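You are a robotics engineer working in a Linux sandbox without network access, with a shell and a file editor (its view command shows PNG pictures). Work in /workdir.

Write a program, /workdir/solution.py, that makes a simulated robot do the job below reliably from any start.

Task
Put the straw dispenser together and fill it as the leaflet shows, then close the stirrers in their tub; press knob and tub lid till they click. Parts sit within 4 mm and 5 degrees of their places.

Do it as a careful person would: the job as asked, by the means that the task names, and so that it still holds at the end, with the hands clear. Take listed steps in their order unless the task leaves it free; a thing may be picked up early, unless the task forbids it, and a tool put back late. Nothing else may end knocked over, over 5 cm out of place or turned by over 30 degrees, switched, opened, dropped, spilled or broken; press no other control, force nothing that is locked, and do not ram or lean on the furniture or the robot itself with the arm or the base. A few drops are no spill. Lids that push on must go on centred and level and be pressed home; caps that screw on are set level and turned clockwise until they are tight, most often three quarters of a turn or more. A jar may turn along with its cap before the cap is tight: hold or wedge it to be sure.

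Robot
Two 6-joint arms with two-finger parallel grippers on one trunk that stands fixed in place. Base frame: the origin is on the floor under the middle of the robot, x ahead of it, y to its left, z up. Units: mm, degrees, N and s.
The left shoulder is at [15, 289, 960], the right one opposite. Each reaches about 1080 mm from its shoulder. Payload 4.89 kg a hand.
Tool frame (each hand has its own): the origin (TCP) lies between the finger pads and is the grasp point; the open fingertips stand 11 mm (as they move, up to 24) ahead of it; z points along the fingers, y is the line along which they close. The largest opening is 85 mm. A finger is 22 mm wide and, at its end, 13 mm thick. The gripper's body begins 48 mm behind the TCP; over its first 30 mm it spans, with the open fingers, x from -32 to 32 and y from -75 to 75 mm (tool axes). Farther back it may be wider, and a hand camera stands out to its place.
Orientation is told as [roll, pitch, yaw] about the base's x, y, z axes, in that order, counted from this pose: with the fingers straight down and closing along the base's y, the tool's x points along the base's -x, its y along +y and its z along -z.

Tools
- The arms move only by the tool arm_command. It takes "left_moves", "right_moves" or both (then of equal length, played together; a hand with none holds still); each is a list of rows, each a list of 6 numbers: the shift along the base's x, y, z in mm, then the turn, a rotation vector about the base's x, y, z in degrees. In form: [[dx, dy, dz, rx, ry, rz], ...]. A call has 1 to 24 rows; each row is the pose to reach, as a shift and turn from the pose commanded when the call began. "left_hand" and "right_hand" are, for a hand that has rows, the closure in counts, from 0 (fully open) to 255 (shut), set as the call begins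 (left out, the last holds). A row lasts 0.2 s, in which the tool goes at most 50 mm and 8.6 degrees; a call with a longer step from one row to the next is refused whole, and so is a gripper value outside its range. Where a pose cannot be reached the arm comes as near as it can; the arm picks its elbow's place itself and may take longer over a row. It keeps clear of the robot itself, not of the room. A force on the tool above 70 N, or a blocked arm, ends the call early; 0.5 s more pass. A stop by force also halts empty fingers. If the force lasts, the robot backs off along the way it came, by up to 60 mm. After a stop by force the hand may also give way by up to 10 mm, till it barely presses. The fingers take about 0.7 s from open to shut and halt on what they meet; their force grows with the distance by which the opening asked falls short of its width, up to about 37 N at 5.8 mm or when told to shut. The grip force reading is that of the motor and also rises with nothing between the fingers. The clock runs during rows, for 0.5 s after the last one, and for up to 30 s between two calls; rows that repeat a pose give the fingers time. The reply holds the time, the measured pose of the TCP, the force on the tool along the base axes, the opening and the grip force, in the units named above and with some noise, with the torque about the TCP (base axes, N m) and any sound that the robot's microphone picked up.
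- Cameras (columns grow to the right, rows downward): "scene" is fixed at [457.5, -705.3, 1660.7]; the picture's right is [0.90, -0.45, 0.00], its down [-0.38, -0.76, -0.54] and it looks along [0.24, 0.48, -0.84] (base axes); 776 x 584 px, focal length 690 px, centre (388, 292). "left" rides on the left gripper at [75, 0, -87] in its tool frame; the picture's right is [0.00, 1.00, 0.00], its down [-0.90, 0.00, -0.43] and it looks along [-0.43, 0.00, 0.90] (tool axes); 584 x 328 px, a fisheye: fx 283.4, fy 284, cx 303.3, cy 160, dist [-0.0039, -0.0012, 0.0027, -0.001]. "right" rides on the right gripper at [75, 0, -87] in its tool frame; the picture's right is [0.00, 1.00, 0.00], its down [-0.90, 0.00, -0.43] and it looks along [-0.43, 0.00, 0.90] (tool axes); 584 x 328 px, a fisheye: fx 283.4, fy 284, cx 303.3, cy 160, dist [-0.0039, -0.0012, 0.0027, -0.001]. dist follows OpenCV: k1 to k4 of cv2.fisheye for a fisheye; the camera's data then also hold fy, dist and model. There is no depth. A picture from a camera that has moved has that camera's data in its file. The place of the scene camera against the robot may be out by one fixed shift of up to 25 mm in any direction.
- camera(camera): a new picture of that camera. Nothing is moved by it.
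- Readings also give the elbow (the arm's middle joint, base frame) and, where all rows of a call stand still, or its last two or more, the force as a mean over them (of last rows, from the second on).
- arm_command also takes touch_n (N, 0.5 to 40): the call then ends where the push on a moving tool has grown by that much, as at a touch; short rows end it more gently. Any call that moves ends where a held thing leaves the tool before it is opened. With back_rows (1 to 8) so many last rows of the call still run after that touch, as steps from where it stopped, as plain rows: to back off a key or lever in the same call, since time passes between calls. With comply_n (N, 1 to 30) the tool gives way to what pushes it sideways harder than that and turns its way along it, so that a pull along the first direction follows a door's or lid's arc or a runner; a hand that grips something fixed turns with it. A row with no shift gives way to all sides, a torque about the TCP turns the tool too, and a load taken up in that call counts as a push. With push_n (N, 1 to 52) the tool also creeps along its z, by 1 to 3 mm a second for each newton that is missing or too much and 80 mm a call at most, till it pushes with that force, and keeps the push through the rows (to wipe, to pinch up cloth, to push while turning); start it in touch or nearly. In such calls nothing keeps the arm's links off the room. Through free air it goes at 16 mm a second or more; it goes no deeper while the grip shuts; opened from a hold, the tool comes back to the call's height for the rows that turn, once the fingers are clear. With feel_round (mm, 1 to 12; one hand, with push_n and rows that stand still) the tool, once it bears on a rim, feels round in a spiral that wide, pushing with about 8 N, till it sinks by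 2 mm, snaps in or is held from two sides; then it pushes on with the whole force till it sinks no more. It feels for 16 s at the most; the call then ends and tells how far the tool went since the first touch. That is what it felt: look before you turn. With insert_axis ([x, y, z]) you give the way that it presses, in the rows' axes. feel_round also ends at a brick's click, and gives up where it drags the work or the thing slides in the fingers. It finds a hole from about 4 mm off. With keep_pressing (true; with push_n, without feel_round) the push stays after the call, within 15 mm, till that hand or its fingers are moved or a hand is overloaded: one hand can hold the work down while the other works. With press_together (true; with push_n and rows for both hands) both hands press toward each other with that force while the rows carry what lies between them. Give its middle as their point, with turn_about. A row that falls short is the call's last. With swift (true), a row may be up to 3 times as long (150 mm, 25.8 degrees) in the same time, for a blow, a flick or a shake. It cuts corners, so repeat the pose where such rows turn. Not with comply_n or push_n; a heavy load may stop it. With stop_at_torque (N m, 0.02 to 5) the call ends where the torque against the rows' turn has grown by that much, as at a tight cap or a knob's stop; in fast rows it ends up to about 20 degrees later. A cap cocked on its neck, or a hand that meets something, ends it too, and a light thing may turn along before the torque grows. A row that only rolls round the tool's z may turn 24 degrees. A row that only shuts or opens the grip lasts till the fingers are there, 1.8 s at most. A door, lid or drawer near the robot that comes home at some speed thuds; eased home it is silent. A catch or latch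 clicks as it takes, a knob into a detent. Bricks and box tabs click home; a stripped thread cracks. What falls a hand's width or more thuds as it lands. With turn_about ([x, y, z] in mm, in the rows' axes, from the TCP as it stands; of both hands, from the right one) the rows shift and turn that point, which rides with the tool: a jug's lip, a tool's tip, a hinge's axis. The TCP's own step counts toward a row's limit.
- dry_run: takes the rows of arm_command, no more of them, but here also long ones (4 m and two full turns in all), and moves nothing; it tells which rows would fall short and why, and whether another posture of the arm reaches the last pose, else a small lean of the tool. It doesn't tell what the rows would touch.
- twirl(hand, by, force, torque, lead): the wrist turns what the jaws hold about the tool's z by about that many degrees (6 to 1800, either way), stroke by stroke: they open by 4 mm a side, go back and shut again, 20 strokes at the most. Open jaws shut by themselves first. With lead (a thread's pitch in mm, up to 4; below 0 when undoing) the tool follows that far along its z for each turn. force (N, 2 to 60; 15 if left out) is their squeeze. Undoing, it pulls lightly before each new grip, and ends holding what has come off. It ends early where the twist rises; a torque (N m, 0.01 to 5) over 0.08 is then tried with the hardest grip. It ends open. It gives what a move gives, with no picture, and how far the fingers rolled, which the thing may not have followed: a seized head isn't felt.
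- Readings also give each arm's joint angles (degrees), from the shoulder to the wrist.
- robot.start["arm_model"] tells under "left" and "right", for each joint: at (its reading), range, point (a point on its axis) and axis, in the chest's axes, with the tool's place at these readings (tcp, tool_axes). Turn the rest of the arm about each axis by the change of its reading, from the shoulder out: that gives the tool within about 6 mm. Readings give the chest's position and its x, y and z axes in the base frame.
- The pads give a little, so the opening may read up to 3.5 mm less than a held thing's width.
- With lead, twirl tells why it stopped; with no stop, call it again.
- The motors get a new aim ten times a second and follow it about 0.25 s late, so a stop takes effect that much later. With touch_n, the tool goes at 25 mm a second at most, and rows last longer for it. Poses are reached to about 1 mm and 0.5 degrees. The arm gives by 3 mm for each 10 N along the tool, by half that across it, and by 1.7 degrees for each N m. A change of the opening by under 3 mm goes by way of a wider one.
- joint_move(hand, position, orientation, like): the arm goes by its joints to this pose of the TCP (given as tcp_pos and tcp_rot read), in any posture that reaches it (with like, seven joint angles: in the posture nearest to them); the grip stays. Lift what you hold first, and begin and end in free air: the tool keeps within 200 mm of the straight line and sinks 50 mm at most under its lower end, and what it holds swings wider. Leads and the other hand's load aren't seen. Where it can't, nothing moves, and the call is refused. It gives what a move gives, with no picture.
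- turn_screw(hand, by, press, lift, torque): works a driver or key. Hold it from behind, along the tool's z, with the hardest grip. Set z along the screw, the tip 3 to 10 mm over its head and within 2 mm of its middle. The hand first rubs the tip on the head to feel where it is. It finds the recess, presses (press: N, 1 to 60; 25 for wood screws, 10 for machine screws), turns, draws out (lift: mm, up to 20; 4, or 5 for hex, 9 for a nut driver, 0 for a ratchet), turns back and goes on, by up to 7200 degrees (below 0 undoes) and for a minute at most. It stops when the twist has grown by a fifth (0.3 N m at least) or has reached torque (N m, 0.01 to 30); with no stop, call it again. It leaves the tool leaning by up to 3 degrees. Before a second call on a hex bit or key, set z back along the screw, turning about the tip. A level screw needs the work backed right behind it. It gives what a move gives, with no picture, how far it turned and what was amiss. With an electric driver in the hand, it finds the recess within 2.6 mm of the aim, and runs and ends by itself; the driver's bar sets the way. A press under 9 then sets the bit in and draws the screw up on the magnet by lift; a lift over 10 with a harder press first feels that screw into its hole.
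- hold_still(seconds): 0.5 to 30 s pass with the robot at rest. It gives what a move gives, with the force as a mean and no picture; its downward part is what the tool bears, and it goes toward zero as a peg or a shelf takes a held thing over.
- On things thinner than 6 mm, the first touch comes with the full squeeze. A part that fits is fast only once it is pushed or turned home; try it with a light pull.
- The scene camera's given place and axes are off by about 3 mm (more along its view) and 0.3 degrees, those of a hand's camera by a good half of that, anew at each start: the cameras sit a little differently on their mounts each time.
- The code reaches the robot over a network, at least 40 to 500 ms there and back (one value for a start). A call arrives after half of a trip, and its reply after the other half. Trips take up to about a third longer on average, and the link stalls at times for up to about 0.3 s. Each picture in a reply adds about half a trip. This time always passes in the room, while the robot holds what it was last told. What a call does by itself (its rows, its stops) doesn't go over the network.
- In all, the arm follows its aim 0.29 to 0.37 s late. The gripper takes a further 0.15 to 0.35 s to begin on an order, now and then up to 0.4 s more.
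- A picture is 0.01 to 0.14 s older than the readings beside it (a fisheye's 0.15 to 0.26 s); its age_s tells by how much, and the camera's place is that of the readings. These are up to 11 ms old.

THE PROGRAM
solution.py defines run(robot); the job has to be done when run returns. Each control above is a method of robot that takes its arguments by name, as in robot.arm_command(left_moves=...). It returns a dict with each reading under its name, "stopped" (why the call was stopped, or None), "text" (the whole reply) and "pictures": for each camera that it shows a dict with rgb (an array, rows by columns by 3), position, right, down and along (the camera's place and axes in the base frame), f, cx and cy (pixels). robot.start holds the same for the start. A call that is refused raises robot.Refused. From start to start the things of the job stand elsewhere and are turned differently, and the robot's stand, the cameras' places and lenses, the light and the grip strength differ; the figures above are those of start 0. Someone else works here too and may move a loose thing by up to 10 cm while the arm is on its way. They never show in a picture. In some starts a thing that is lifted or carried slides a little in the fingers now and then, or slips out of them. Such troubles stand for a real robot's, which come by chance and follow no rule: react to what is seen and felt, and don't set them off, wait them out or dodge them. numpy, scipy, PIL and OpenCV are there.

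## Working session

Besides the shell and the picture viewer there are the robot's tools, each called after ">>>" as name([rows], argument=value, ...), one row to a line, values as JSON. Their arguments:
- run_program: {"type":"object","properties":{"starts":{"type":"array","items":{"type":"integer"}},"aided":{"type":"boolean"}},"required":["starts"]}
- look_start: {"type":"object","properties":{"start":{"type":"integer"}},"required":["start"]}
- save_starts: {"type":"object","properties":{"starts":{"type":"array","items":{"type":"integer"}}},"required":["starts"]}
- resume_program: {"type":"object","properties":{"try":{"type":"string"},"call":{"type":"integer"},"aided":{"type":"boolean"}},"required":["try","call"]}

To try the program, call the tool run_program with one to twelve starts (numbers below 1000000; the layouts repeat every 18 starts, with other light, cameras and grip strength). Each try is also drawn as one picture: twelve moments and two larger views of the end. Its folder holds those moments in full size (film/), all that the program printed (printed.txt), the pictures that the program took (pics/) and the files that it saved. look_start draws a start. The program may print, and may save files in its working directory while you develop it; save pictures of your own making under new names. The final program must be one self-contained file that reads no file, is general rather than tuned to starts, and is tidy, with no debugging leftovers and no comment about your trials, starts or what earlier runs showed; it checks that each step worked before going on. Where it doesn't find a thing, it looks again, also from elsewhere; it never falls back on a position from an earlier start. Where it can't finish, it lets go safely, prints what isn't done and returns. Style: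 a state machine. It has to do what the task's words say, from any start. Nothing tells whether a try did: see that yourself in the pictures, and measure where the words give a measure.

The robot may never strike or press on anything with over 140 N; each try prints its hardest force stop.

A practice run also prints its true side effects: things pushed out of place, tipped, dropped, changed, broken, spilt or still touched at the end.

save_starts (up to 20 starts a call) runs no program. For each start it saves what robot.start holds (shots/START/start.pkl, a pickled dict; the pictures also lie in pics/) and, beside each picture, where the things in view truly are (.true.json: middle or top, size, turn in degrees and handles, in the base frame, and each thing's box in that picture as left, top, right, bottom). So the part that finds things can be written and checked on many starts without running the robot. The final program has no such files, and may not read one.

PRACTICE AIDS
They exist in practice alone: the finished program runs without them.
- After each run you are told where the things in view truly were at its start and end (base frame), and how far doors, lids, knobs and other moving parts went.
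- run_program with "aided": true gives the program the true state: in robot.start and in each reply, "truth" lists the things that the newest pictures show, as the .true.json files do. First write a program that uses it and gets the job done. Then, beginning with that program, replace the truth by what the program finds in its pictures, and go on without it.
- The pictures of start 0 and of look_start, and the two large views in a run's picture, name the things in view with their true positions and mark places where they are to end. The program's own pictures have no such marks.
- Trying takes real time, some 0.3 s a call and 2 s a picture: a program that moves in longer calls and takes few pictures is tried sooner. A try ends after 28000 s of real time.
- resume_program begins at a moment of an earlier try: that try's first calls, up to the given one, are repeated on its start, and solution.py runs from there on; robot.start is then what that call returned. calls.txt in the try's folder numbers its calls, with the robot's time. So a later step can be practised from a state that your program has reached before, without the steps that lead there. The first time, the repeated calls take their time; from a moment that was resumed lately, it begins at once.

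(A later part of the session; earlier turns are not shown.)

```bash
cd /workdir && cat src/40_arm.py src/50_cell.py src/60_parts.py
```

```text
# ---------------------------------------------------------------- arms

JOINT_RANGE = np.array([[-170, 170], [-95, 112], [14, 164], [-66, 273], [20, 160], [-175, 175]], float)
SHOULDER = np.array([60.0, -420.0, 960.0])
MIRRORS = {"right": np.eye(4), "left": np.diag([1.0, -1, 1, 1])}


def joints_for(side, T):
    """Joint angles (elbow up, wrist over the tool) for a tool pose; None out of reach."""
    T = MIRRORS[side] @ T
    x, z = T[:3, 0], T[:3, 2]
    wrist = T[:3, 3] - 242 * z - SHOULDER
    distance = np.hypot(*wrist[:2])
    if distance < 200:
        return None
    pan = np.arctan2(wrist[1], wrist[0]) - np.arcsin(134 / distance)
    ahead, aside = np.array([np.cos(pan), np.sin(pan), 0]), np.array([-np.sin(pan), np.cos(pan), 0])
    link = unit(np.cross(z, aside))
    out, up = (wrist - 100 * link) @ ahead, (wrist - 100 * link)[2]
    cos = (out ** 2 + up ** 2 - 425 ** 2 - 392 ** 2) / (2 * 425 * 392)
    if abs(cos) > 1:
        return None
    elbow = np.arccos(cos)
    lift = np.arctan2(out, up) - np.arctan2(392 * np.sin(elbow), 425 + 392 * cos)
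    q = np.degrees([pan, lift, elbow, lift + elbow + np.arctan2(link[2], link @ ahead),
                    np.arccos(z @ aside), np.arctan2(np.cross(x, link) @ z, -link @ x)])
    return q if np.all((q > JOINT_RANGE[:, 0] + 2) & (q < JOINT_RANGE[:, 1] - 2)) else None


def arm_frames(side, q):
    """Frames at the three wrist joints and the tool."""
    elbow = shift(*SHOULDER) @ turn(z=q[0]) @ turn(y=q[1]) @ shift(0, 7, 425)
    first = elbow @ turn(y=q[2]) @ shift(z=392)
    second = first @ turn(y=-q[3]) @ shift(y=127)
    third = second @ shift(x=100) @ turn(x=90 - q[4])
    tool = third @ turn(z=-q[5]) @ shift(z=-242) @ DOWN
    return [MIRRORS[side] @ frame @ MIRRORS[side] for frame in (first, second, third, tool)]


def arm_solids(side, q):
    """Solids that hold the forearm and the wrist."""
    first, second, third, _ = arm_frames(side, q)
    out = MIRRORS[side][1, 1]
    return [box((-45, -45, -392), (45, 45, 0), first), box((-44, -60 + 25 * out, -44), (44, 60 + 25 * out, 44), first),
            box((-58, -44, -44), (58, 44, 44), second), box((-42, -42, -100), (42, 42, 58), third)]


def paced(poses, speed, spin=7.0):
    """Rows along a chain of poses: at most speed mm and spin degrees each, easing in and out."""
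    steps = [step_between(a, b) for a, b in zip(poses, poses[1:])]
    lengths = np.array([max(norm(s[:3]) / speed, norm(s[3:]) / spin) + 1e-6 for s in steps])
    marks = np.r_[0, np.cumsum(lengths)]
    count = int(np.ceil(marks[-1])) + (2 if speed > 12 and marks[-1] > 0.5 else 0)
    rates = np.minimum(1, np.minimum(np.arange(count) + 1, count - np.arange(count)) / 3 + (speed <= 12))
    while rates.sum() < marks[-1]:
        rates = np.insert(rates, count // 2, 1)
    rows = []
    for mark in np.cumsum(rates) / rates.sum() * marks[-1]:
        k = min(np.searchsorted(marks, mark) - 1, len(steps) - 1)
        rows.append(stepped(poses[k], steps[k] * (mark - marks[k]) / lengths[k]))
    return rows


class Arm:
    """One arm with its gripper and camera."""

    def __init__(self, cell, side):
        self.cell, self.side = cell, side
        self.lens = Lens()
        self.aim = self.tool
        self.load = None            # name of the held thing
        self.grasp = None           # the tool's pose in that thing's frame

    def reading(self, name):
        return self.cell.readings[f"{self.side}_{name}"]

    @property
    def tool(self):
        T = shift(*self.reading("tcp_pos"))
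        T[:3, :3] = Rotation.from_euler("xyz", self.reading("tcp_rot"), degrees=True).as_matrix()
        return T @ DOWN

    @property
    def opening(self):
        return float(np.clip(self.reading("opening"), 0, 85))

    @property
    def joints(self):
        return np.delete(self.reading("joint angles"), 2)

    @property
    def force(self):
        return np.array(self.cell.readings.get(f"{self.side}_mean force", self.reading("ft_force")))

    @property
    def held(self):
        """The pose of the held thing."""
        return self.tool @ inv(self.grasp)

    @property
    def carried(self):
        """The solids of the held thing in the tool's frame."""
        return moved(inv(self.grasp), shape_of(self.load).solids) if self.load else []

    def send(self, poses, width=None, **options):
        """One call. Returns why it was cut short, or None."""
        options[f"{self.side}_moves"] = [step_between(self.aim, T).tolist() for T in poses]
        if width is not None:
            options[f"{self.side}_hand"] = int(np.clip(round(255 - 3 * width), 0, 255))
        reply = self.cell.call("arm_command", **options)
        short = "short" in reply["text"] and not reply["stopped"]
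        self.aim = self.tool if reply["stopped"] or short else poses[-1]
        return reply["stopped"] or ("fell short" if short else None)

    def follow(self, poses, speed=45, spin=7.0, width=None, rest=0):
        rows = paced([self.aim] + poses, speed, spin)
        rows += rows[-1:] * rest
        for k in range(0, len(rows), 24):
            stopped = self.send(rows[k:k + 24], width)
            if stopped:
                raise Trouble(f"the {self.side} arm was stopped: {stopped}")

    def settle(self, T, within=0.3):
        """Go to a pose close by and trim the aim until that pose is measured."""
        for _ in range(5):
            error = step_between(self.tool, T)
            if norm(error[:3]) < within and norm(error[3:]) < 0.6 * within:
                break
            self.follow([stepped(self.aim, error)], 12, rest=2)
            self.aim = T
        self.aim = self.tool

    def grip(self, width):
        self.send([self.aim] * 3, width)

    def look(self):
        picture = self.cell.robot.camera(camera=self.side)["pictures"][self.side]
        return View(picture, self.lens, self.tool, round(self.opening))

    def feel(self, T, force, speed=5):
        """Go straight to T, but stop at a touch. Returns how much of the way is left."""
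        way = unit(T[:3, 3] - self.aim[:3, 3])
        rows = paced([self.aim, T], speed) + [T] * 2
        for k in range(0, len(rows), 24):
            if self.send(rows[k:k + 24], touch_n=force):
                break
        return float((T[:3, 3] - self.tool[:3, 3]) @ way)


# ---------------------------------------------------------------- the room and ways through it

TABLE_TOP = box((300, -1200, 600), (1500, 1200, TABLE))
OVER_ALL = TABLE + 142          # nothing loose on the table is taller


def shape_of(name):
    return SHAPES[name.split()[0]]


def shoulder(side):
    return place(MIRRORS[side], SHOULDER)


def within_reach(side, T, inwards=0):
    """Joint angles for the pose drawn towards the shoulder, at least by the given way, until it is reached with ease."""
    towards = unit((shoulder(side) - T[:3, 3]) * [1, 1, 0])
    for way in range(inwards, inwards + 300, 10):
        q = joints_for(side, shift(*way * towards) @ T)
        if q is not None and (q[2] > 22 or way == 0):
            return q
    return None


def clearance(side, T, opening, obstacles, carried=()):
    q = joints_for(side, T)
    if q is None:
        return -99.0
    return gap(moved(T, hand_solids(round(opening)) + list(carried)) + arm_solids(side, q), obstacles)


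def route(side, start, goal, opening, obstacles, carried=(), floor=OVER_ALL, margin=16):
    """Poses that lead up, across and down to the goal, no higher than need be; None if there is no way."""
    ends = [(T, clearance(side, T, opening, obstacles, carried)) for T in (start, goal)]

    def clear(T):
        wanted = min([margin] + [room - 1.5 + 0.12 * max(apart(T, end)[0] - 40, 0) for end, room in ends])
        return clearance(side, T, opening, obstacles, carried) >= wanted

    if joints_for(side, goal) is None:
        return None
    lowest = min(start[2, 3], goal[2, 3])
    if norm((goal - start)[:2, 3]) > 90:
        hanging = max(T[2, 3] - wire(moved(T, hand_solids(0)[:1] + list(carried)), 500)[:, 2].min() for T, _ in ends)
        lowest = max(lowest, floor + hanging)
    for level, inwards in sorted(itertools.product(range(0, 400, 20), (0, 60, 130, 220)), key=sum):
        a, b = (within_reach(side, raised(T, max(0, lowest + level - T[2, 3])), inwards) for T, _ in ends)
        if a is None or b is None:
            continue
        across = np.linspace(a, b, int(np.abs((b - a) * [3, 3, 2, 1, 1, 1]).max() / 8) + 2)
        path = [arm_frames(side, q)[-1] for q in across] + [goal]
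        if all(clear(T) for T in paced([start] + path, 25)[::-1]):
            return path
    return None


class Cell:
    """The robot, what is known about the things around it, and moves that keep clear of them."""

    def __init__(self, robot):
        self.robot, self.readings = robot, robot.start
        self.arms = {side: Arm(self, side) for side in MIRRORS}
        self.poses = {}             # things on the table, in the base frame
        self.fitted = {}            # parts that are in place, in the case's frame
        self.clicks = 0

    def call(self, name, **arguments):
        try:
            self.readings = getattr(self.robot, name)(**arguments)
        except self.robot.Refused as refusal:
            raise Trouble(f"a call was refused: {refusal}") from refusal
        self.clicks += bool(re.search("heard:.*(click|snap)", self.readings["text"]))
        return self.readings

    def other(self, arm):
        return next(other for other in self.arms.values() if other is not arm)

    def solids(self, *without):
        things = dict(self.poses)
        if "case" in things:
            things.update({name: things["case"] @ T for name, T in self.fitted.items()})
        return [solid for name, T in things.items() if name not in without for solid in moved(T, shape_of(name).solids)]

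    def blockers(self, *names):
        """What may hide these things from a camera."""
        return self.solids(*names, "board 1", "board 2")

    def obstacles(self, arm):
        other = self.other(arm)
        return (self.solids() + [TABLE_TOP] + moved(other.tool, hand_solids(round(other.opening)) + other.carried)
                + arm_solids(other.side, other.joints))

    def route(self, arm, goal, opening):
        floor = TABLE if arm.load == "case" else OVER_ALL
        return route(arm.side, arm.aim, goal, opening, self.obstacles(arm), arm.carried, floor)

    def travel(self, arm, goal, width=None):
        path = self.route(arm, goal, max(arm.opening, width or 0))
        if path is None:
            raise Trouble(f"no clear way for the {arm.side} arm")
        pace = (18, 4) if arm.load == "case" else (36, 6.5) if arm.load else (48, 8.2)
        arm.follow(path, *pace, width, rest=2)

    def park(self, arm):
        goal = shift(*place(MIRRORS[arm.side], np.array([480.0, -480, 1060])))
        if apart(arm.aim, goal)[0] > 20:
            self.travel(arm, goal @ turn(z=np.clip(heading(arm.aim @ DOWN), -100, 100)) @ DOWN)

    def view(self, arm, point, yaw, height, aside=0.0):
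        """A picture of a point, taken with the TCP about that high over it and the picture's width across yaw."""
        self.park(self.other(arm))
        obstacles = self.obstacles(arm)
        outwards = np.cross(unit((point - shoulder(arm.side)) * [1, 1, 0]), Z)
        options = []
        for tilt, higher, extra in itertools.product((0, 15, 30, 45), (0, 40, 90, 150), range(-135, 181, 45)):
            T = shift(*point) @ turn(*tilt * outwards) @ turn(z=yaw + extra) @ shift(15 + aside, 0, height + higher) @ DOWN
            q = joints_for(arm.side, T)
            if q is not None and q[2] > 20:
                cost = 2 * tilt + higher + 80 * abs(np.sin(np.radians(extra))) + 0.2 * np.abs(q - arm.joints).max()
                options.append((cost, T))
        for _, T in sorted(options, key=lambda option: option[0]):
            if clearance(arm.side, T, 85, obstacles) > 20 and self.route(arm, T, 85):
                self.travel(arm, T, 85)
                return arm.look()
        raise Trouble(f"the {arm.side} hand has no view of that place")


# ---------------------------------------------------------------- how the parts are held and where they go

class Part:
    """width, opening: between the fingers while it is held, and while they come down around it.
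    holds: (cost, place and attitude of the grip in the part's frame, how far the fingertips reach past it).
    seat: its place in the case's frame. entry: where it comes from. push: the force that tells it has arrived.
    nudge: by how much the aim is varied when it catches. drop: how far above its seat it may be let go."""

    def __init__(self, width, opening, holds, seat, entry, push=6, nudge=1.5, drop=0, squeeze=12, loosen=14):
        self.width, self.opening, self.squeeze, self.loosen = width, opening, squeeze, loosen
        self.holds = sorted(((cost, T @ DOWN @ shift(z=depth - fingertip(width))) for cost, T, depth in holds),
                            key=lambda hold: hold[0])
        self.seat, self.entry, self.push, self.nudge, self.drop = seat, np.array(entry, float), push, nudge, drop


def round_holds(height, depth, leans):
    return [(1.5 * abs(a), shift(z=height) @ turn(z=yaw) @ turn(y=a), depth) for yaw in range(0, 360, 30) for a in leans]


def edge_holds(places, depth, leans):
    """Holds on an edge that runs along x; the hand may lean along it."""
    return [(cost + abs(a), shift(*point) @ turn(z=yaw) @ turn(y=a), depth - 0.1 * abs(a))
            for cost, point, yaws in places for yaw in yaws for a in leans]


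BOTH = (0, 180)
RING = shift(-173, 13, 8)
PARTS = {
    "case": Part(2, 26, edge_holds([(0, (-19, 53.8, 124.5), BOTH)], 38, (0, -15, 15)), np.eye(4), (0, 0, 18), push=16,
                 loosen=18),
    "trough": Part(3, 24, edge_holds([(0.3 * abs(abs(x) - 30), (x, -27.5, 12), [180 * (x > 0)]) for x in (-60, -30, 30, 60)]
                                     + [(12, (x, -27.5, 12), BOTH) for x in (-30, 0, 30)], 6, (0, -15, 15, -30, 30)),
                   shift(0, -57, 8) @ turn(x=5) @ shift(y=29), (0, 0, 128), push=5, nudge=2.5, loosen=12),
    "roller": Part(30, 39, [(15 - cant + abs(a), shift(-28 * way) @ turn(x=cant) @ turn(z=90 - 90 * way) @ turn(y=a), 6)
                            for cant in (15, 8, 0) for way in (1, -1) for a in (0, -15, 15)],
                   shift(z=44.5), (0, 0, 101), push=12, nudge=0.6, drop=28, loosen=5),
    "knob": Part(30, 44, [(a + yaw / 20, shift(3) @ turn(y=a) @ turn(z=yaw), 6.2 - 0.19 * a) for a in (12, 20) for yaw in BOTH],
                 shift(132, 0, 44.5), (24, 0, 0), push=7, nudge=1, loosen=8),
    "window": Part(6, 26, edge_holds([(0, (-25, 0, 77.5), [0]), (0, (25, 0, 77.5), [180])], 8, (0, -15, 15)),
                   shift(0, -17.6, 40.6), (0, 0, 92), push=8, nudge=1, loosen=10),
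    "straw": Part(10, 19, [(cost + abs(a), shift(-15 * way) @ turn(z=90 - 90 * way) @ turn(y=a), depth - 0.19 * abs(a))
                           for cost, depth in ((0, 5), (10, 3.5)) for way in (1, -1) for a in (0, -12, 12)],
                  shift(0, 18, 104), (0, 0, 38), push=4, squeeze=4, loosen=8),
    "cover": Part(24, 50, [(cost + 25 * abs(np.cos(np.radians(heading(T)))), T, depth)
                           for cost, T, depth in round_holds(40.5, 9, (0, -15, 15, -25, 25))],
                  shift(0, 13.5, 113.5), (0, 0, 24), nudge=2),
    "tub": Part(50, 72, round_holds(104, 14, (0, -15, 15)), RING, (0, 0, 42), push=5, squeeze=5),
    "bundle": Part(24, 46, round_holds(108, 8, (0, -12, 12)), RING @ shift(z=4), (0, 0, 124), push=4, drop=22, loosen=6),
    "lid": Part(59, 76, round_holds(6, 3.5, (0,)), RING @ shift(z=111), (0, 0, 20), push=15, nudge=1),
}
ORDER = ["trough", "roller", "knob", "window", "straw 1", "straw 2", "straw 3", "straw 4", "cover", "tub", "bundle", "lid"]
APPROACH = shift(z=-45)


def part_of(name):
    return PARTS[name.split()[0]]


def strain(side, T):
    """A cost for being far from the shoulder, or near the end of the arm's reach or of the wrist's roll."""
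    q = joints_for(side, T)
    return np.inf if q is None else 2 * max(0, 32 - q[2]) + max(0, abs(q[5]) - 155) + 0.01 * norm(T[:3, 3] - shoulder(side))


def seating(part, side, hold, case, obstacles):
    """The cost of setting a part in with this hold, and how far above its seat the hand has to let go."""
    seated = case @ part.seat @ hold
    entry = case @ shift(*part.entry) @ part.seat @ hold
    cost = max(strain(side, T) for T in (seated, entry, seated @ APPROACH))
    if cost < np.inf and clearance(side, entry, part.width, obstacles) > 4:
        for drop in range(0, part.drop + 1, 2):
            T = raised(seated, drop)
            room = min(clearance(side, U, part.width + part.loosen, obstacles) for U in (T, T @ APPROACH))
            if room > 1.5:
                return cost + drop + 3 * max(0, 8 - room), drop
    return np.inf, None


def picking(part, side, T, obstacles):
    """The cost of taking hold of a part with the tool at T."""
    cost = max(strain(side, U) for U in (T, T @ APPROACH, raised(T, 30)))
    if cost == np.inf:
        return cost
    room = min(clearance(side, U, part.opening, obstacles) for U in (T, T @ APPROACH))
    return cost + 4 * max(0, 8 - room) if room > 0.8 else np.inf


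Plan = collections.namedtuple("Plan", "cost side pose hold drop", defaults=[None] * 4)


def plan(cell, name, case, gone=(), sides=tuple(MIRRORS)):
    """The easiest way to take a part from where it lies to its seat in a case at the given pose."""
    part, best = part_of(name), Plan(np.inf)
    obstacles = cell.solids(name, *gone) + [TABLE_TOP]
    twins = [cell.poses[name] @ turn(z=angle) for angle in range(0, 360, shape_of(name).period or 30)]
    known = {}
    for (cost, hold), side in itertools.product(part.holds, sides):
        if cost >= best.cost:
            break
        takes = []
        for T in twins:
            key = side, ((T @ hold).round(1) + 0).tobytes()
            if key not in known:
                known[key] = picking(part, side, T @ hold, obstacles)
            if cost + known[key] < best.cost:
                takes.append((known[key], T))
        seat_cost, drop = seating(part, side, hold, case, obstacles) if takes else (np.inf, None)
        for pick_cost, T in takes if seat_cost < np.inf else ():
            roll = abs(joints_for(side, T @ hold)[5] - joints_for(side, case @ part.seat @ hold)[5])
            best = min(best, Plan(cost + pick_cost + seat_cost + 0.05 * roll, side, T, hold, drop), key=lambda p: p.cost)
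    return best


def effort(cell, names, case):
    """The cost of fitting these parts, one after the other, with the case at the given pose."""
    standing, cell.poses["case"] = cell.poses["case"], case
    total = 0
    for k in reversed(range(len(names))):
        total += plan(cell, names[k], case, names[:k]).cost if total < np.inf else 0
    cell.poses["case"] = standing
    return total


def stations(cell):
    """Free places for the case between the boards, the likeliest first: knob end to the right, ring to the left."""
    right, left = (cell.poses[name][:3, 3] for name in ("board 1", "board 2"))
    bench = shift(*(right + left) / 2) @ turn(z=(heading(cell.poses["board 1"]) + 90) % 180 - 90)
    shape, others, places = SHAPES["case"], cell.solids("case", *cell.fitted), []
    for x, y, yaw in itertools.product(range(-120, 61, 30), range(-100, 101, 10), range(-180, 180, 10)):
        T = bench @ shift(x, y) @ turn(z=yaw) @ shift(*-shape.middle[:2])
        if place(inv(bench) @ T, shape.corners)[:, 0].min() > -185 and gap(moved(T, shape.solids[:2]), others) > 9:
            turned = apart(T, cell.poses["case"])[1]
            places.append((abs((yaw + 270) % 360 - 180) + 0.5 * turned + 0.2 * abs(x + 60) + 0.3 * abs(y), T))
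    chosen = []
    for _, T in sorted(places, key=lambda option: option[0]):
        if all(sum(apart(T, U) * np.array([1, 2.5])) > 45 for U in chosen):
            chosen.append(T)
            yield T


def best_station(cell, names):
    """Where the case should stand for these parts; None if it is well where it is."""
    best, station, tried = effort(cell, names, cell.poses["case"]) - 100, None, 0
    for T in stations(cell) if best > 30 * len(names) else ():
        move = plan(cell, "case", T, cell.fitted)
        cost = move.cost + effort(cell, names, T) if move.cost < np.inf else np.inf
        if cost < best:
            obstacles = cell.solids("case", *cell.fitted) + [TABLE_TOP]
            path = route(move.side, raised(move.pose @ move.hold, 18), raised(T @ move.hold, 18), 2, obstacles,
                         moved(inv(move.hold), SHAPES["case"].solids), TABLE)
            cost += max(U[2, 3] for U in path) - path[-1][2, 3] if path else np.inf
        if cost < best:
            best, station = cost, T
        tried += 1 if cost < np.inf else 0.1
        if tried > 6 and best < np.inf:
            break
    return station
```

```bash
cd /workdir && cat src/70_job.py dev/trace.py dev/lib.py dev/build.sh dev/sv.py
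```

```text
# ---------------------------------------------------------------- the job, as a state machine

LOOKOUTS = {"right": [(520, -130, 0), (720, -130, 0), (800, -380, 20), (740, -380, 0), (520, -380, 0)],
            "left": [(520, 30, 0), (720, 30, 0), (800, 280, 20), (740, 280, 0), (520, 280, 0)]}
BENCH = (430, 1020, -680, 560)
STRAWS = [name for name in ORDER if name.startswith("straw")]
CASE_PLAY = (1, 1, 0.2, 0.05, 0.05, 0.3)
GRIP_PLAY = (2, 1, 1, 0.5, 0.7, 1)          # in the tool's frame
GRIP_LEEWAY = (7, 1, 7, 0.5, 7, 1)
NUDGES = [(0, 0), (1, 0), (-1, 0), (0, 1), (0, -1), (2, 0), (-2, 0)]
PATIENCE = 8


def around(T, reach, further=0):
    return T[0, 3] - reach, T[0, 3] + reach + further, T[1, 3] - reach, T[1, 3] + reach


class Job:
    """Each state does one step, checks it and returns the next state. Trouble leads to recover."""

    def __init__(self, robot):
        self.cell = Cell(robot)
        self.todo = list(ORDER)
        self.arm = self.cell.arms["right"]
        self.plan = None
        self.station = None         # where the case is being moved to
        self.views = []             # close pictures of the part in turn
        self.bias = np.eye(4)       # how the picture of the held part differs from its known grasp
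        self.way_out = []           # poses that lead the hand back into free air
        self.calibrated = set()
        self.troubles = collections.Counter()
        self.catches = collections.Counter()

    def run(self):
        state = self.survey
        while state:
            try:
                state = state()
            except Trouble as trouble:
                print(f"{self.name}, {state.__name__}: {trouble}")
                self.troubles[self.name] += 1
                state = self.recover if self.troubles[self.name] < PATIENCE else self.give_up

    @property
    def name(self):
        return self.todo[0] if self.todo else "end"

    @property
    def part(self):
        return part_of(self.name)

    @property
    def shape(self):
        return shape_of(self.name)

    @property
    def base(self):
        """The frame in which the seat of the part in turn is given."""
        if self.name == "case":
            return self.station
        off_centre = (self.cell.fitted["tub"] - RING)[:2, 3] if self.name in ("bundle", "lid") else (0, 0)
        return self.cell.poses["case"] @ shift(*off_centre)

    def aim(self, back=0.0):
        """The tool pose that has the held part at its seat (back=0) or at its entry (back=1)."""
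        a, b = self.part.nudge * np.array(NUDGES[self.catches[self.name] % len(NUDGES)])
        nudge = shift(0, b, a) if self.part.entry[0] else shift(a, b, 0)
        return self.base @ shift(*back * self.part.entry) @ nudge @ self.part.seat @ self.arm.grasp

    def holding(self):
        return self.part.width - 4.5 < self.arm.opening < self.part.width + 2.5 and self.arm.opening > 0.3

    # ------------------------------------------------------------ finding

    def note(self, names, views, region, yaws=None):
        fits = find(shape_of(names[0]), views, region, self.cell.blockers(*names), len(names) + 3, yaws)
        if len(fits) < len(names) or fits[len(names) - 1].share < 0.45:
            raise Trouble(f"the {names[0].split()[0]} is not to be seen")
        self.cell.poses.update(zip(names, (fit.pose for fit in fits)))

    def survey(self):
        cell, views, aside = self.cell, [], 35 * self.troubles[self.name] % 90
        for side, lookouts in LOOKOUTS.items():
            self.arm = cell.arms[side]
            cell.park(cell.other(self.arm))
            for x, y, tilt in lookouts:
                cell.travel(self.arm, shift(x - aside, y + aside, 1080) @ turn(y=-tilt) @ DOWN)
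                views.append(self.arm.look())
        cell.poses = {}
        self.note(["board 1", "board 2"], views, BENCH)
        boards = [cell.poses["board 1"], cell.poses["board 2"]]
        middle = (boards[0] + boards[1]) / 2
        self.note(["case"], views, around(middle, 230))
        self.note(["leaflet"], views, around(shift(x=290) @ middle, 170), range(-10, 11))
        boards.sort(key=lambda T: -search(SHAPES["straw"], views, BOARD + 19, around(T, 150), keep=1)[0][0])
        for board, groups in zip(boards, ([STRAWS, ["roller"], ["knob"], ["trough"]],
                                          [["cover"], ["tub"], ["bundle"], ["lid"], ["window"]])):
            for names in groups:
                self.note(names, views, around(board, 230, 60))
        cell.poses.update(zip(STRAWS, sorted((cell.poses[name] for name in STRAWS), key=lambda T: T[0, 3])))
        return self.arrange

    def sighting(self, name, views, fit, hiders=()):
        """Take over a fit at a thing's known place, if nothing near by agrees better with the views.
        Returns whether the thing was where it was thought to be."""
        cell = self.cell
        blockers = cell.blockers(name, *(cell.fitted if name == "case" else ())) + list(hiders)
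        for other in find(shape_of(name), views, around(fit.pose, 125), blockers, 2)[:1]:
            if other.share > max(fit.share + 0.1, 0.5) and gap_between(other.pose, fit.pose, shape_of(name)) > 6:
                cell.poses[name] = other.pose
                return False
        if fit.share > 0.42:
            cell.poses[name] = fit.pose
        return fit.share > 0.42

    def look_around(self, arm, name):
        """Look for a thing from four sides of where it was last seen."""
        cell, T = self.cell, self.cell.poses[name]
        reach = 60 + 30 * (self.troubles[self.name] % 3)
        views = [cell.view(arm, np.r_[T[:2, 3] + reach * np.array(offset), TABLE], 0, 260)
                 for offset in ((-0.8, -1), (0.8, -1), (0.8, 1), (-0.8, 1))]
        blockers = cell.blockers(name, *(cell.fitted if name == "case" else ()))
        fits = find(shape_of(name), views, around(T, 2 * reach + 60), blockers)
        if not fits or fits[0].share < 0.45:
            raise Trouble(f"the {name} is not to be seen")
        cell.poses[name] = fits[0].pose

    def gauge(self, arm):
        """Measure the case from close by, and with it how this hand's camera sits on its mount."""
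        cell, shape = self.cell, SHAPES["case"]
        for _ in range(3):
            case = cell.poses["case"]
            views = [cell.view(arm, place(case, np.array([x, 0, 70.0])), heading(case) + yaw, 130)
                     for x, yaw in ((-90, 90), (40, 90), (-30, 0))]
            if self.sighting("case", views, refine(shape, case, views, shape.play, cell.blockers("case"), ROUGH)):
                cell.poses["case"] = refine(shape, cell.poses["case"], views, shape.play, cell.blockers("case"),
                                            calibrate=arm.side not in self.calibrated).pose
                self.calibrated.add(arm.side)
                return
            if cell.poses["case"] is case:
                self.look_around(arm, "case")
        raise Trouble("the case could not be measured")

    # ------------------------------------------------------------ one part after the other

    def arrange(self):
        """Move the case first if a hand could not get at every seat."""
        self.todo = [name for name in self.todo if name != "case"]
        self.station = best_station(self.cell, self.todo) if "cover" in self.todo else None
        if self.station is not None:
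            self.todo.insert(0, "case")
        return self.choose

    def choose(self):
        if not self.todo:
            return self.finish
        self.plan = plan(self.cell, self.name, self.base, self.cell.fitted if self.name == "case" else ())
        if self.plan.side is None:
            raise Trouble("no hand can take it to its seat")
        self.arm = self.cell.arms[self.plan.side]
        if self.arm.side not in self.calibrated:
            self.gauge(self.arm)
            return self.choose
        return self.locate

    def locate(self):
        cell, T = self.cell, self.cell.poses[self.name]
        top = place(T, self.shape.middle * [1, 1, 1.7])
        self.views = [cell.view(self.arm, top, heading(T) + 90, 110, aside) for aside in (-30, 30)]
        if not self.sighting(self.name, self.views, refine_either_way(self.shape, T, self.views, cell.blockers(self.name))):
            if cell.poses[self.name] is T:
                self.look_around(self.arm, self.name)
            raise Trouble("it is not where it was")
        side = self.arm.side
        self.choose()
        return self.pick if self.arm.side == side else self.locate

    def pick(self):
        cell, arm, part, (_, _, T, hold, _) = self.cell, self.arm, self.part, self.plan
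        cell.travel(arm, T @ hold @ APPROACH, part.opening)
        view, blockers = arm.look(), cell.blockers(self.name)
        if refine(self.shape, T, [view], self.shape.play / 4, blockers).share < 0.35:
            raise Trouble("it is not where it was")
        T = refine(self.shape, T, self.views + [view], self.shape.play, blockers).pose
        arm.settle(T @ hold @ APPROACH, 0.5)
        self.way_out = [arm.aim]
        if arm.feel(T @ hold, 6) > 2:
            raise Trouble("the fingers met something on the way down")
        arm.grip(part.width - part.squeeze)
        if not self.holding():
            raise Trouble(f"the fingers closed to {arm.opening:.1f} mm")
        off = (inv(T @ hold) @ arm.tool)[:3, 3]
        arm.load, arm.grasp = self.name, hold @ shift(off[0], 0, off[2])
        del cell.poses[self.name]
        if self.name != "case":
            seen = refine(self.shape, arm.held, [arm.look()], GRIP_PLAY, blockers, pivot=arm.grasp).pose
            error = step_between(np.eye(4), inv(arm.tool) @ seen @ arm.grasp)
            self.bias = twist(error * [0, 0, 1, 1, 1, 0])
        self.way_out = []
        arm.follow([raised(arm.aim, 18 if self.name == "case" else 35)], 8, rest=1)
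        return self.carry

    def carry(self):
        self.cell.park(self.cell.other(self.arm))
        self.cell.travel(self.arm, self.aim(back=1))
        if not self.holding():
            raise Trouble("it has left the fingers")
        return self.insert if self.name == "case" else self.align

    def align(self):
        """One picture shows both the case and how the part sits in the fingers."""
        cell, arm = self.cell, self.arm
        view = arm.look()
        expected = arm.tool @ self.bias @ inv(arm.grasp)
        fit = track(self.shape, expected, [view], GRIP_PLAY, GRIP_LEEWAY, pivot=arm.grasp @ inv(self.bias))
        if fit.share < 0.3:
            raise Trouble("it is not to be seen in the fingers")
        arm.grasp = inv(fit.pose) @ arm.tool @ self.bias
        held = moved(arm.held, self.shape.solids)
        fit = refine(SHAPES["case"], cell.poses["case"], [view], CASE_PLAY, cell.blockers("case") + held)
        if not self.sighting("case", [view], fit, held):
            print("the case is not where it was")
            self.troubles[self.name] += 1
            self.gauge(cell.other(arm))
            return self.carry if self.troubles[self.name] < PATIENCE else self.give_up
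        arm.settle(self.aim(back=1))
        return self.insert

    def insert(self):
        cell, arm, part = self.cell, self.arm, self.part
        self.way_out, clicks = [arm.aim], cell.clicks
        beyond = 0 if self.plan.drop or self.name in STRAWS else 4
        goal = raised(self.aim(back=-beyond / norm(part.entry)), self.plan.drop)
        short = arm.feel(goal, part.push) - beyond
        if short > 3 or self.name in ("knob", "lid") and cell.clicks == clicks:
            self.catches[self.name] += 1
            raise Trouble(f"it caught {short:.1f} mm short of its seat")
        return self.release

    def release(self):
        cell, arm, part = self.cell, self.arm, self.part
        arm.grip(part.width + part.loosen)
        cell.poses[self.name], arm.load, self.way_out = arm.held, None, [arm.aim @ APPROACH]
        if self.name == "trough":
            front = -self.base[:3, 1]
            arm.feel(shift(*10 * front) @ arm.aim, 2.5, 1.5)
            arm.follow([shift(*-4 * front) @ arm.aim], 5, rest=1)
        arm.follow([arm.aim @ APPROACH], 10, rest=2)
        self.way_out = []
        return self.check

    def check(self):
        cell, arm, name = self.cell, self.arm, self.name
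        if name == "case":
            self.gauge(arm)
        else:
            view, seat = arm.look(), RESTS.get(name.split()[0], self.part.seat)
            del cell.poses[name]
            cell.fitted[name] = seat
            case = refine(SHAPES["case"], cell.poses["case"], [view], CASE_PLAY, cell.blockers("case"))
            fit = refine(self.shape, case.pose @ seat, [view], self.shape.play * [1, 1, 0.3, 0.3, 0.3, 0.5], cell.blockers(name))
            print("check", name, fmt(inv(seat) @ inv(case.pose) @ fit.pose), round(fit.share, 2), round(case.share, 2))
            if name in ("tub", "bundle"):
                tub = refine(SHAPES["tub"], case.pose @ RING, [view], (2, 2, 0, 0, 0, 0), cell.blockers("tub"))
                cell.fitted["tub"] = inv(case.pose) @ tub.pose
        self.todo.pop(0)
        return self.choose

    # ------------------------------------------------------------ trouble and the end

    def recover(self):
        cell, arm = self.cell, self.arm
        if arm.load and not self.holding():
            cell.poses[arm.load] = shift(*arm.held[:2, 3], shape_of(arm.load).levels[-1]) @ turn(z=heading(arm.held))
            arm.load = None
        if self.way_out:
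            if not arm.load:
                arm.grip(self.part.opening if self.name in cell.poses else arm.opening)
            way, self.way_out = self.way_out, []
            arm.follow(way, 8, rest=2)
        if arm.load:
            return self.carry
        if not self.todo:
            return None
        return self.arrange if all(name in cell.poses for name in self.todo) else self.survey

    def finish(self):
        for arm in (self.arm, self.cell.other(self.arm)):
            self.cell.park(arm)
        print("The dispenser is put together and filled, and the stirrer tub is closed.")

    def give_up(self):
        print("Not done:", ", ".join(self.todo))


RESTS = {"trough": shift(0, -30, 8), "straw": shift(0, 10, 62)}


def run(robot):
    Job(robot).run()


# ---- development tracing (not part of the final program)
import pickle, os, sys, time, traceback
np.set_printoptions(precision=1, suppress=True, linewidth=200)
LOG=open('trace.txt','w',buffering=1)
def log(*a): print(*a,file=LOG)
def fmt(T):
    e=Rotation.from_matrix(T[:3,:3]).as_euler('xyz',degrees=True); return '[%.1f %.1f %.1f|%.1f %.1f %.1f]'%(*T[:3,3],*e)
KNOWN=('tcp_pos','tcp_rot','ft_force','wrist_torque','opening:','finger_force','joint angles','elbow','chest','joints allow','mean','truth')
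TRUE={'case':'case','trough':'trough','roller':'grooved','knob':'knob','window':'window','straw':'jumbo','cover':'cover','tub':'stirrer tub','bundle':'bundle','lid':'tub lid'}
class Spy:
    def __init__(s,robot): s.robot=robot; s.start=robot.start; s.n=0; s.Refused=robot.Refused; s.job=None; s.shots={}; s.last={}
    def __getattr__(s,name):
        def f(**k):
            s.n+=1; r=getattr(s.robot,name)(**k); j=s.job; cell=j.cell
            if name=='camera':
                a=cell.arms[k['camera']]; p=dict(r['pictures'][k['camera']]); p.pop('rgb')
                s.shots[s.n]=dict(pic=p,side=a.side,tool=a.tool,opening=a.opening,truth=r.get('truth'),mount=a.lens.mount.copy(),white=a.lens.white,poses=dict(cell.poses),fitted=dict(cell.fitted),grasp=a.grasp,load=a.load,name=j.name,state=s.state)
                o=''
                for t in r.get('truth') or []:
                    c=np.array(t['centre'])
                    if TRUE.get(j.name.split()[0],'#') in t['name'] and 'board' not in t['name']:
                        if a.load and norm(c-a.tool[:3,3])<120: o+=f" T-inhand {place(inv(a.held),c)} yaw {t['yaw']-heading(a.held):.0f} tilt {t['tilt']}"
                        elif s.state=='check' and 'case' in cell.poses and norm(c-cell.poses['case'][:3,3])<260: o+=f" T-case {place(inv(cell.poses['case']),c)} yaw {t['yaw']-heading(cell.poses['case']):.0f} tilt {t['tilt']}"
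                        elif j.name in cell.poses and norm(c-cell.poses[j.name][:3,3])<150 and 'jumbo' not in t['name']: o+=f" T-lying {place(inv(cell.poses[j.name]),c)} yaw {t['yaw']-heading(cell.poses[j.name]):.0f} tilt {t['tilt']}"
                    if 'jumbo' not in t['name']:
                        if t['name'] in s.last and norm(c-s.last[t['name']])>6 and TRUE.get(j.name.split()[0],'#') not in t['name']: o+=f" MOVED {t['name']} {c-s.last[t['name']]}"
                        s.last[t['name']]=c
                log(f'  {s.n} pic {a.side}',o)
            else:
                h='left' if 'left_moves' in k else 'right' if 'right_moves' in k else k.get('hand',j.arm.side)
                ex=[l[:220] for l in r['text'].split('\n') if l and not any(w in l for w in KNOWN) and not l.startswith('t:')]
                old=cell.readings; cell.readings=r; a=cell.arms[h]; C=cell.poses.get('case',np.eye(4))
                if ex or 'touch_n' in k or s.state not in('survey','locate','choose'):
                    log(f"  {s.n} t{r['t']:.0f} {h[0]}{len(k.get(h+'_moves',[]))}{'T' if 'touch_n' in k else ''}",fmt(inv(C)@a.held) if a.load else fmt(inv(C)@a.tool@DOWN),f"F{C[:3,:3].T@np.array(r[h+'_ft_force'])} M{(C[:3,:3].T@np.array(r[h+'_wrist_torque'])*100).round().astype(int)} o{r[h+'_opening']} g{r[h+'_finger_force']}",*ex)
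                cell.readings=old
            return r
        return f
_SH={id(v):k for k,v in SHAPES.items()}
def _traced(fn):
    def g(shape,guess,views,*a,**k):
        f=fn(shape,guess,views,*a,**k); who=sys._getframe(1).f_code.co_name
        if who not in('find','refine_either_way','g') : log(f'    {fn.__name__}@{who} {_SH.get(id(shape))} x{len(views)} d{fmt(inv(guess)@f.pose)} share {f.share:.2f} merit {f.merit:.0f}')
        return f
    return g
refine=_traced(refine); refine_either_way=_traced(refine_either_way)
_find=find
def find(shape,views,*a,**k):
    F=_find(shape,views,*a,**k); log(f'    find {_SH.get(id(shape))}',*[f'{fmt(f.pose)}{f.share:.2f}' for f in F[:4 if shape is SHAPES["straw"] else 2]]); return F
def _state(name):
    fn=getattr(Job,name)
    def g(self):
        spy=self.cell.robot; outer=sys._getframe(1).f_code.co_name=='run'
        if outer:
            spy.state=name; log(f'== {name} {self.name} n{spy.n} t{self.cell.readings["t"]:.0f} cpu{time.process_time():.0f}')
            if name in('choose','recover','carry'):
                self.cell.robot=None; pickle.dump((spy.n,name,{k:v for k,v in vars(self).items() if k not in('cell','arm','views','plan')},self.plan and tuple(self.plan),self.arm.side,self.cell.poses,self.cell.fitted,{s:(a.aim,a.load,a.grasp,vars(a.lens)) for s,a in self.cell.arms.items()}),open(f'state_{spy.n}.pkl','wb')); self.cell.robot=spy
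        try: r=fn(self)
        except Trouble as t: log('!! TROUBLE',t); raise
        if name=='choose' and self.plan: log('    plan',self.plan.side,round(self.plan.cost),fmt(self.plan.hold@DOWN),self.plan.drop)
        return r
    g.__name__=name; setattr(Job,name,g)
for _n in 'survey arrange choose locate pick carry align insert release check recover finish give_up'.split()+[n for n in('press','regrip','seek','set_down','inspect') if hasattr(Job,n)]: _state(_n)
def run(robot):
    spy=Spy(robot); job=Job(spy); spy.job=job; spy.state=''
    try:
        if robot.start['t']>0:
            n,name,D,pl,side,job.cell.poses,job.cell.fitted,A=pickle.load(open(open('/workdir/dev/resume.txt').read().strip(),'rb'))
            spy.n=n; vars(job).update(D); job.plan=pl and Plan(*pl); job.arm=job.cell.arms[side]
            for s,a in job.cell.arms.items(): a.aim,a.load,a.grasp,L=A[s]; vars(a.lens).update(L)
            first=[getattr(job,name)]; survey=job.survey
            def start():
                job.survey=survey; return first[0]
            job.survey=start
        job.run()
    except Exception: log(traceback.format_exc()); raise
    finally: pickle.dump(spy.shots,open('shots.pkl','wb'))
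import glob,pickle,json,sys,os
exec(''.join(open(f).read() for f in sorted(glob.glob('/workdir/src/*.py'))))
np.set_printoptions(precision=2,suppress=True,linewidth=170)
CAM=shift(75,0,-87); CAM[:3,:3]=np.array([[0,1,0],[-0.903,0,-0.4297],[-0.4297,0,0.903]]).T
def oldview(f,lens,opening=85):
    P=pickle.load(open(f+'.pkl','rb'))['pic']; G=shift(*P['position']); G[:3,:3]=np.c_[P['right'],P['down'],P['along']]
    return View(P,lens,G@inv(CAM),opening)
def draw(view,items,scale=1.5,blockers=()):
    im=np.clip(view.image[...,::-1]*0.8,0,1)**0.7*255; im=im*(0.75+0.25*view.free[...,None]); im[...,0]+=20*(1-view.free)
    im=cv2.resize(np.clip(im,0,255).astype(np.uint8),None,fx=scale,fy=scale,interpolation=cv2.INTER_CUBIC)
    for sh,T in items:
        rows=view.edges(sh,T,blockers)
        if not len(rows): continue
        uv,n,d,s=match_edges(view,rows,1.5)
        for p,dd,ss in zip(uv,d,s): cv2.circle(im,(int(p[0]*scale*8-4),int(p[1]*scale*8-4)),7,(0,255,0) if ss>0 and abs(dd)<0.9 else (0,0,255),-1,cv2.LINE_AA,3)
    return np.ascontiguousarray(im[::-1,::-1])
def grid(ims,cols,out='/workdir/v/a.png'):
    H=max(i.shape[0] for i in ims); W=max(i.shape[1] for i in ims); M=np.zeros((H*(-(-len(ims)//cols)),W*cols,3),np.uint8)
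    for k,i in enumerate(ims): M[k//cols*H:k//cols*H+i.shape[0],k%cols*W:k%cols*W+i.shape[1]]=i
    cv2.imwrite(out,M)
def fmt(T):
    e=Rotation.from_matrix(T[:3,:3]).as_euler('xyz',degrees=True); return '[%.1f %.1f %.1f|%.1f %.1f %.1f]'%(*T[:3,3],*e)
def snapview(f,lens=None):
    D=pickle.load(open(f+'.pkl','rb'))
    if lens is None: lens=Lens(); lens.mount=D['mount']; lens.white=D['white']
    return View(D['pic'],lens,D['tool'],round(D['opening'])),D
def ortho(v,C,o,u,w,ur,vr,s=9,gain=1.3,step=5):
    U,W=np.meshgrid(np.arange(ur[0],ur[1],1/s),np.arange(vr[1],vr[0],-1/s))
    P=place(C,np.array(o,float)+U[...,None]*u+W[...,None]*w)
    im=cv2.remap(v.image,(v.project(P)-.5).astype(np.float32),None,cv2.INTER_CUBIC)[...,::-1]
    im=np.ascontiguousarray((np.clip(im*gain,0,1)**.6*255).astype(np.uint8))
    for b in range(vr[0],vr[1],step):
        y=int((vr[1]-b)*s); cv2.line(im,(0,y),(8,y),(0,0,255)); cv2.putText(im,str(b),(10,y+4),0,.4,(0,0,255))
        for a in range(ur[0],ur[1],step): cv2.circle(im,(int((a-ur[0])*s),y),1,(0,0,255),-1)
    for b in range(ur[0],ur[1],step):
        y=int((b-ur[0])*s); cv2.line(im,(y,0),(y,8),(0,0,255)); cv2.putText(im,str(b),(y-8,20),0,.4,(0,0,255))
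    cv2.putText(im,str(place(inv(C),v.frame[:3,3]).round())+str(o),(60,50),0,.5,(255,0,0))
    return im
from PIL import Image
_S={}
def shot(run,n,lens=None):
    if run not in _S: _S[run]=pickle.load(open(f'/workdir/runs/{run}/shots.pkl','rb'))
    D=_S[run][n]; pic=dict(D['pic']); k=n-min(0,0)
    f=glob.glob(f'/workdir/runs/{run}/pics/{n:03d}_{D["side"]}.png')[0]
    pic['rgb']=np.array(Image.open(f).convert('RGB'))
    if lens is None: lens=Lens(); lens.mount=D['mount']; lens.white=D['white']
    return View(pic,lens,D['tool'],round(D['opening'])),D
#!/bin/bash
# build.sh [extra files]: src/* plus extras -> solution.py
cd /workdir; cat src/*.py "$@" > solution.py; python3 -m py_compile solution.py && wc -l solution.py
exec(open('/workdir/dev/lib.py').read())
_x=open('/workdir/dev/x1.py').read(); exec(_x[_x.index('NAMES='):_x.index('KNOWN=')])
import time
def survey(s):
    D=pickle.load(open(glob.glob(f'/workdir/runs/01[45]_start{s}/survey.pkl')[0],'rb'))
    L={'left':Lens(),'right':Lens()}; V=[View(d['pic'],L[d['side']],d['tool'],85) for d in D]
    tr={}
    for d in D:
        for t in d['truth']: tr[(t['name'],round(t['centre'][0]/8) if 'jumbo' in t['name'] else 0)]=t
    return V,from_truth(list(tr.values())),tr
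def err(name,T,P):
    sh=shape_of(name); best=None
    for n,U in P.items():
        if n.split()[0]!=name.split()[0]: continue
        d=T[:3,3]-U[:3,3]; a=heading(T)-heading(U); p=sh.period or 1e-9; a=(a+p/2)%p-p/2
        if best is None or norm(d)<norm(best[:3]): best=np.r_[d,a]
    return best
```

```bash
cd /workdir && ls runs/016_start19 runs/016_start19/pics runs/017_start19; head -c 3000 runs/016_start19/calls.txt; cat dev/e7.py; cat runs/017_start19/printed.txt | head -80
```

```text
runs/016_start19:
calls.txt
film
film.png
pics
printed.txt
shots.pkl
solution.py
state_102.pkl
state_103.pkl
state_111.pkl
state_112.pkl
state_120.pkl
state_121.pkl
state_123.pkl
state_125.pkl
state_127.pkl
state_129.pkl
state_22.pkl
state_29.pkl
state_41.pkl
state_52.pkl
state_65.pkl
state_79.pkl
state_94.pkl
trace.txt

runs/016_start19/pics:
000_left.json
000_left.png
000_right.json
000_right.png
000_scene.json
000_scene.png
004_right.json
004_right.png
006_right.json
006_right.png
009_right.json
009_right.png
011_right.json
011_right.png
013_right.json
013_right.png
017_left.json
017_left.png
020_left.json
020_left.png
022_left.json
022_left.png
025_left.json
025_left.png
027_left.json
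027_left.png
031_right.json
031_right.png
034_right.json
034_right.png
036_right.json
036_right.png
039_right.json
039_right.png
041_right.json
041_right.png
044_right.json
044_right.png
061_right.json
061_right.png
063_right.json
063_right.png
065_right.json
065_right.png
068_right.json
068_right.png
070_right.json
070_right.png
072_right.json
072_right.png
079_right.json
079_right.png
083_right.json
083_right.png
097_right.json
097_right.png
100_right.json
100_right.png
102_right.json
102_right.png
104_right.json
104_right.png
113_right.json
113_right.png
117_right.json
117_right.png
127_right.json
127_right.png
137_right.json
137_right.png
147_right.json
147_right.png
150_right.json
150_right.png
152_right.json
152_right.png
154_right.json
154_right.png
156_right.json
156_right.png

runs/017_start19:
calls.txt
film
film.png
o.txt
pics
printed.txt
solution.py
1 2.7 s arm_command
2 5.0 s arm_command
3 5.1 s camera
4 7.8 s arm_command
5 7.8 s camera
6 10.6 s arm_command
7 10.7 s camera
8 12.8 s arm_command
9 12.9 s camera
10 15.5 s arm_command
11 15.6 s camera
12 17.8 s arm_command
13 21.4 s arm_command
14 21.5 s camera
15 24.2 s arm_command
16 24.3 s camera
17 27.1 s arm_command
18 27.1 s camera
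19 29.4 s arm_command
20 29.4 s camera
21 32.0 s arm_command
22 32.1 s camera
23 64.6 s arm_command
24 69.5 s arm_command
25 69.5 s camera
26 71.9 s arm_command
27 72.0 s camera
28 76.2 s arm_command
29 76.2 s camera
30 82.8 s arm_command
31 82.8 s camera
32 84.9 s arm_command
33 85.0 s camera
34 90.9 s arm_command
35 91.0 s camera
36 93.1 s arm_command
37 94.4 s arm_command
38 95.6 s arm_command
39 98.7 s arm_command
40 100.6 s arm_command
41 102.9 s arm_command
42 109.4 s arm_command
43 112.9 s arm_command
44 115.0 s arm_command
45 117.5 s arm_command
46 119.6 s arm_command
47 124.3 s arm_command
48 124.3 s camera
49 126.6 s arm_command
50 126.7 s camera
51 130.6 s arm_command
52 130.7 s camera
53 137.5 s arm_command
54 137.6 s camera
55 139.6 s arm_command
56 139.7 s camera
57 144.0 s arm_command
58 144.1 s camera
59 145.6 s arm_command
60 146.8 s arm_command
61 148.1 s arm_command
62 151.2 s arm_command
63 153.1 s arm_command
64 153.2 s camera
65 155.2 s arm_command
66 159.7 s arm_command
67 159.8 s camera
68 162.2 s arm_command
69 163.4 s arm_command
70 164.7 s arm_command
71 166.0 s arm_command
72 167.2 s arm_command
73 172.7 s arm_command
74 174.3 s arm_command
75 175.9 s arm_command
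76 178.4 s arm_command
77 179.5 s arm_command
78 181.6 s arm_command
79 181.6 s camera
80 186.9 s arm_command
81 187.0 s camera
82 189.0 s arm_command
83 189.1 s camera
84 195.7 s arm_command
85 195.7 s camera
86 197.2 s arm_command
87 198.5 s arm_command
88 199.8 s arm_command
89 201.1 s arm_command
90 202.5 s arm_command
91 205.4 s arm_command
92 207.4 s arm_command
93 207.5 s camera
94 209.5 s arm_command
95 213.5 s arm_command
96 213.5 s camera
97 216.1 s arm_command
98 217.4 s arm_command
99 218.7 s arm_command
100 220.1 s arm_command
101 221.4 s arm_command
102 224.6 s arm_command
103 226.8 s arm_command
104 228.1 s arm_command
105 228.2 s camera
106 230.7 s arm_command
107 232.0 s arm_command
108 233.2 s arm_command
109 234.5 s arm_command
110 235.8 s arm_command
111 240.0 s arm_command
112 243.1 s arm_command
113 244.4 s arm_command
114 244.4 s camera
115 247.3 s arm_command
116 248.6 s arm_command
117 249.9 s arm_command
118 251.1 s arm_command
119 252.4 s arm_command
120 255.5 s arm_command
121 257.7 s arm_command
122 259.0 s arm_command
123 259.1 s camera
124 260.9 s arm_command
125 260.9 s camera
126 262.7 s arm_command
127 262.8 s camera
128 264.6 s arm_command
129 264.7 s camera
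130 266.4 s arm_command
131 266.5 s camera
def run(robot):
    def go(d,n=3):
        r=robot.arm_command(right_moves=[d]*n); return r
    c=np.zeros(6); r=go([0]*6); p0=np.r_[r['right_tcp_pos'],r['right_tcp_rot']]
    f=open('o.txt','w')
    for k,steps in ((0,[.2]*7+[-.2]*7+[3,-.3,.3,.3]),(5,[.1]*7+[-.1]*7+[2,-.2,.2]),(2,[-10,-10,-10,0,0,10]),(1,[.3]*4+[-.3]*4)):
        for s in steps:
            d=np.zeros(6); d[k]=s; c+=d; r=go(d.tolist())
            print(k,s,'cmd',c.round(2),'err',(np.r_[r['right_tcp_pos'],r['right_tcp_rot']]-p0-c).round(2),r['right_tcp_pos'],file=f)
    f.close()
```

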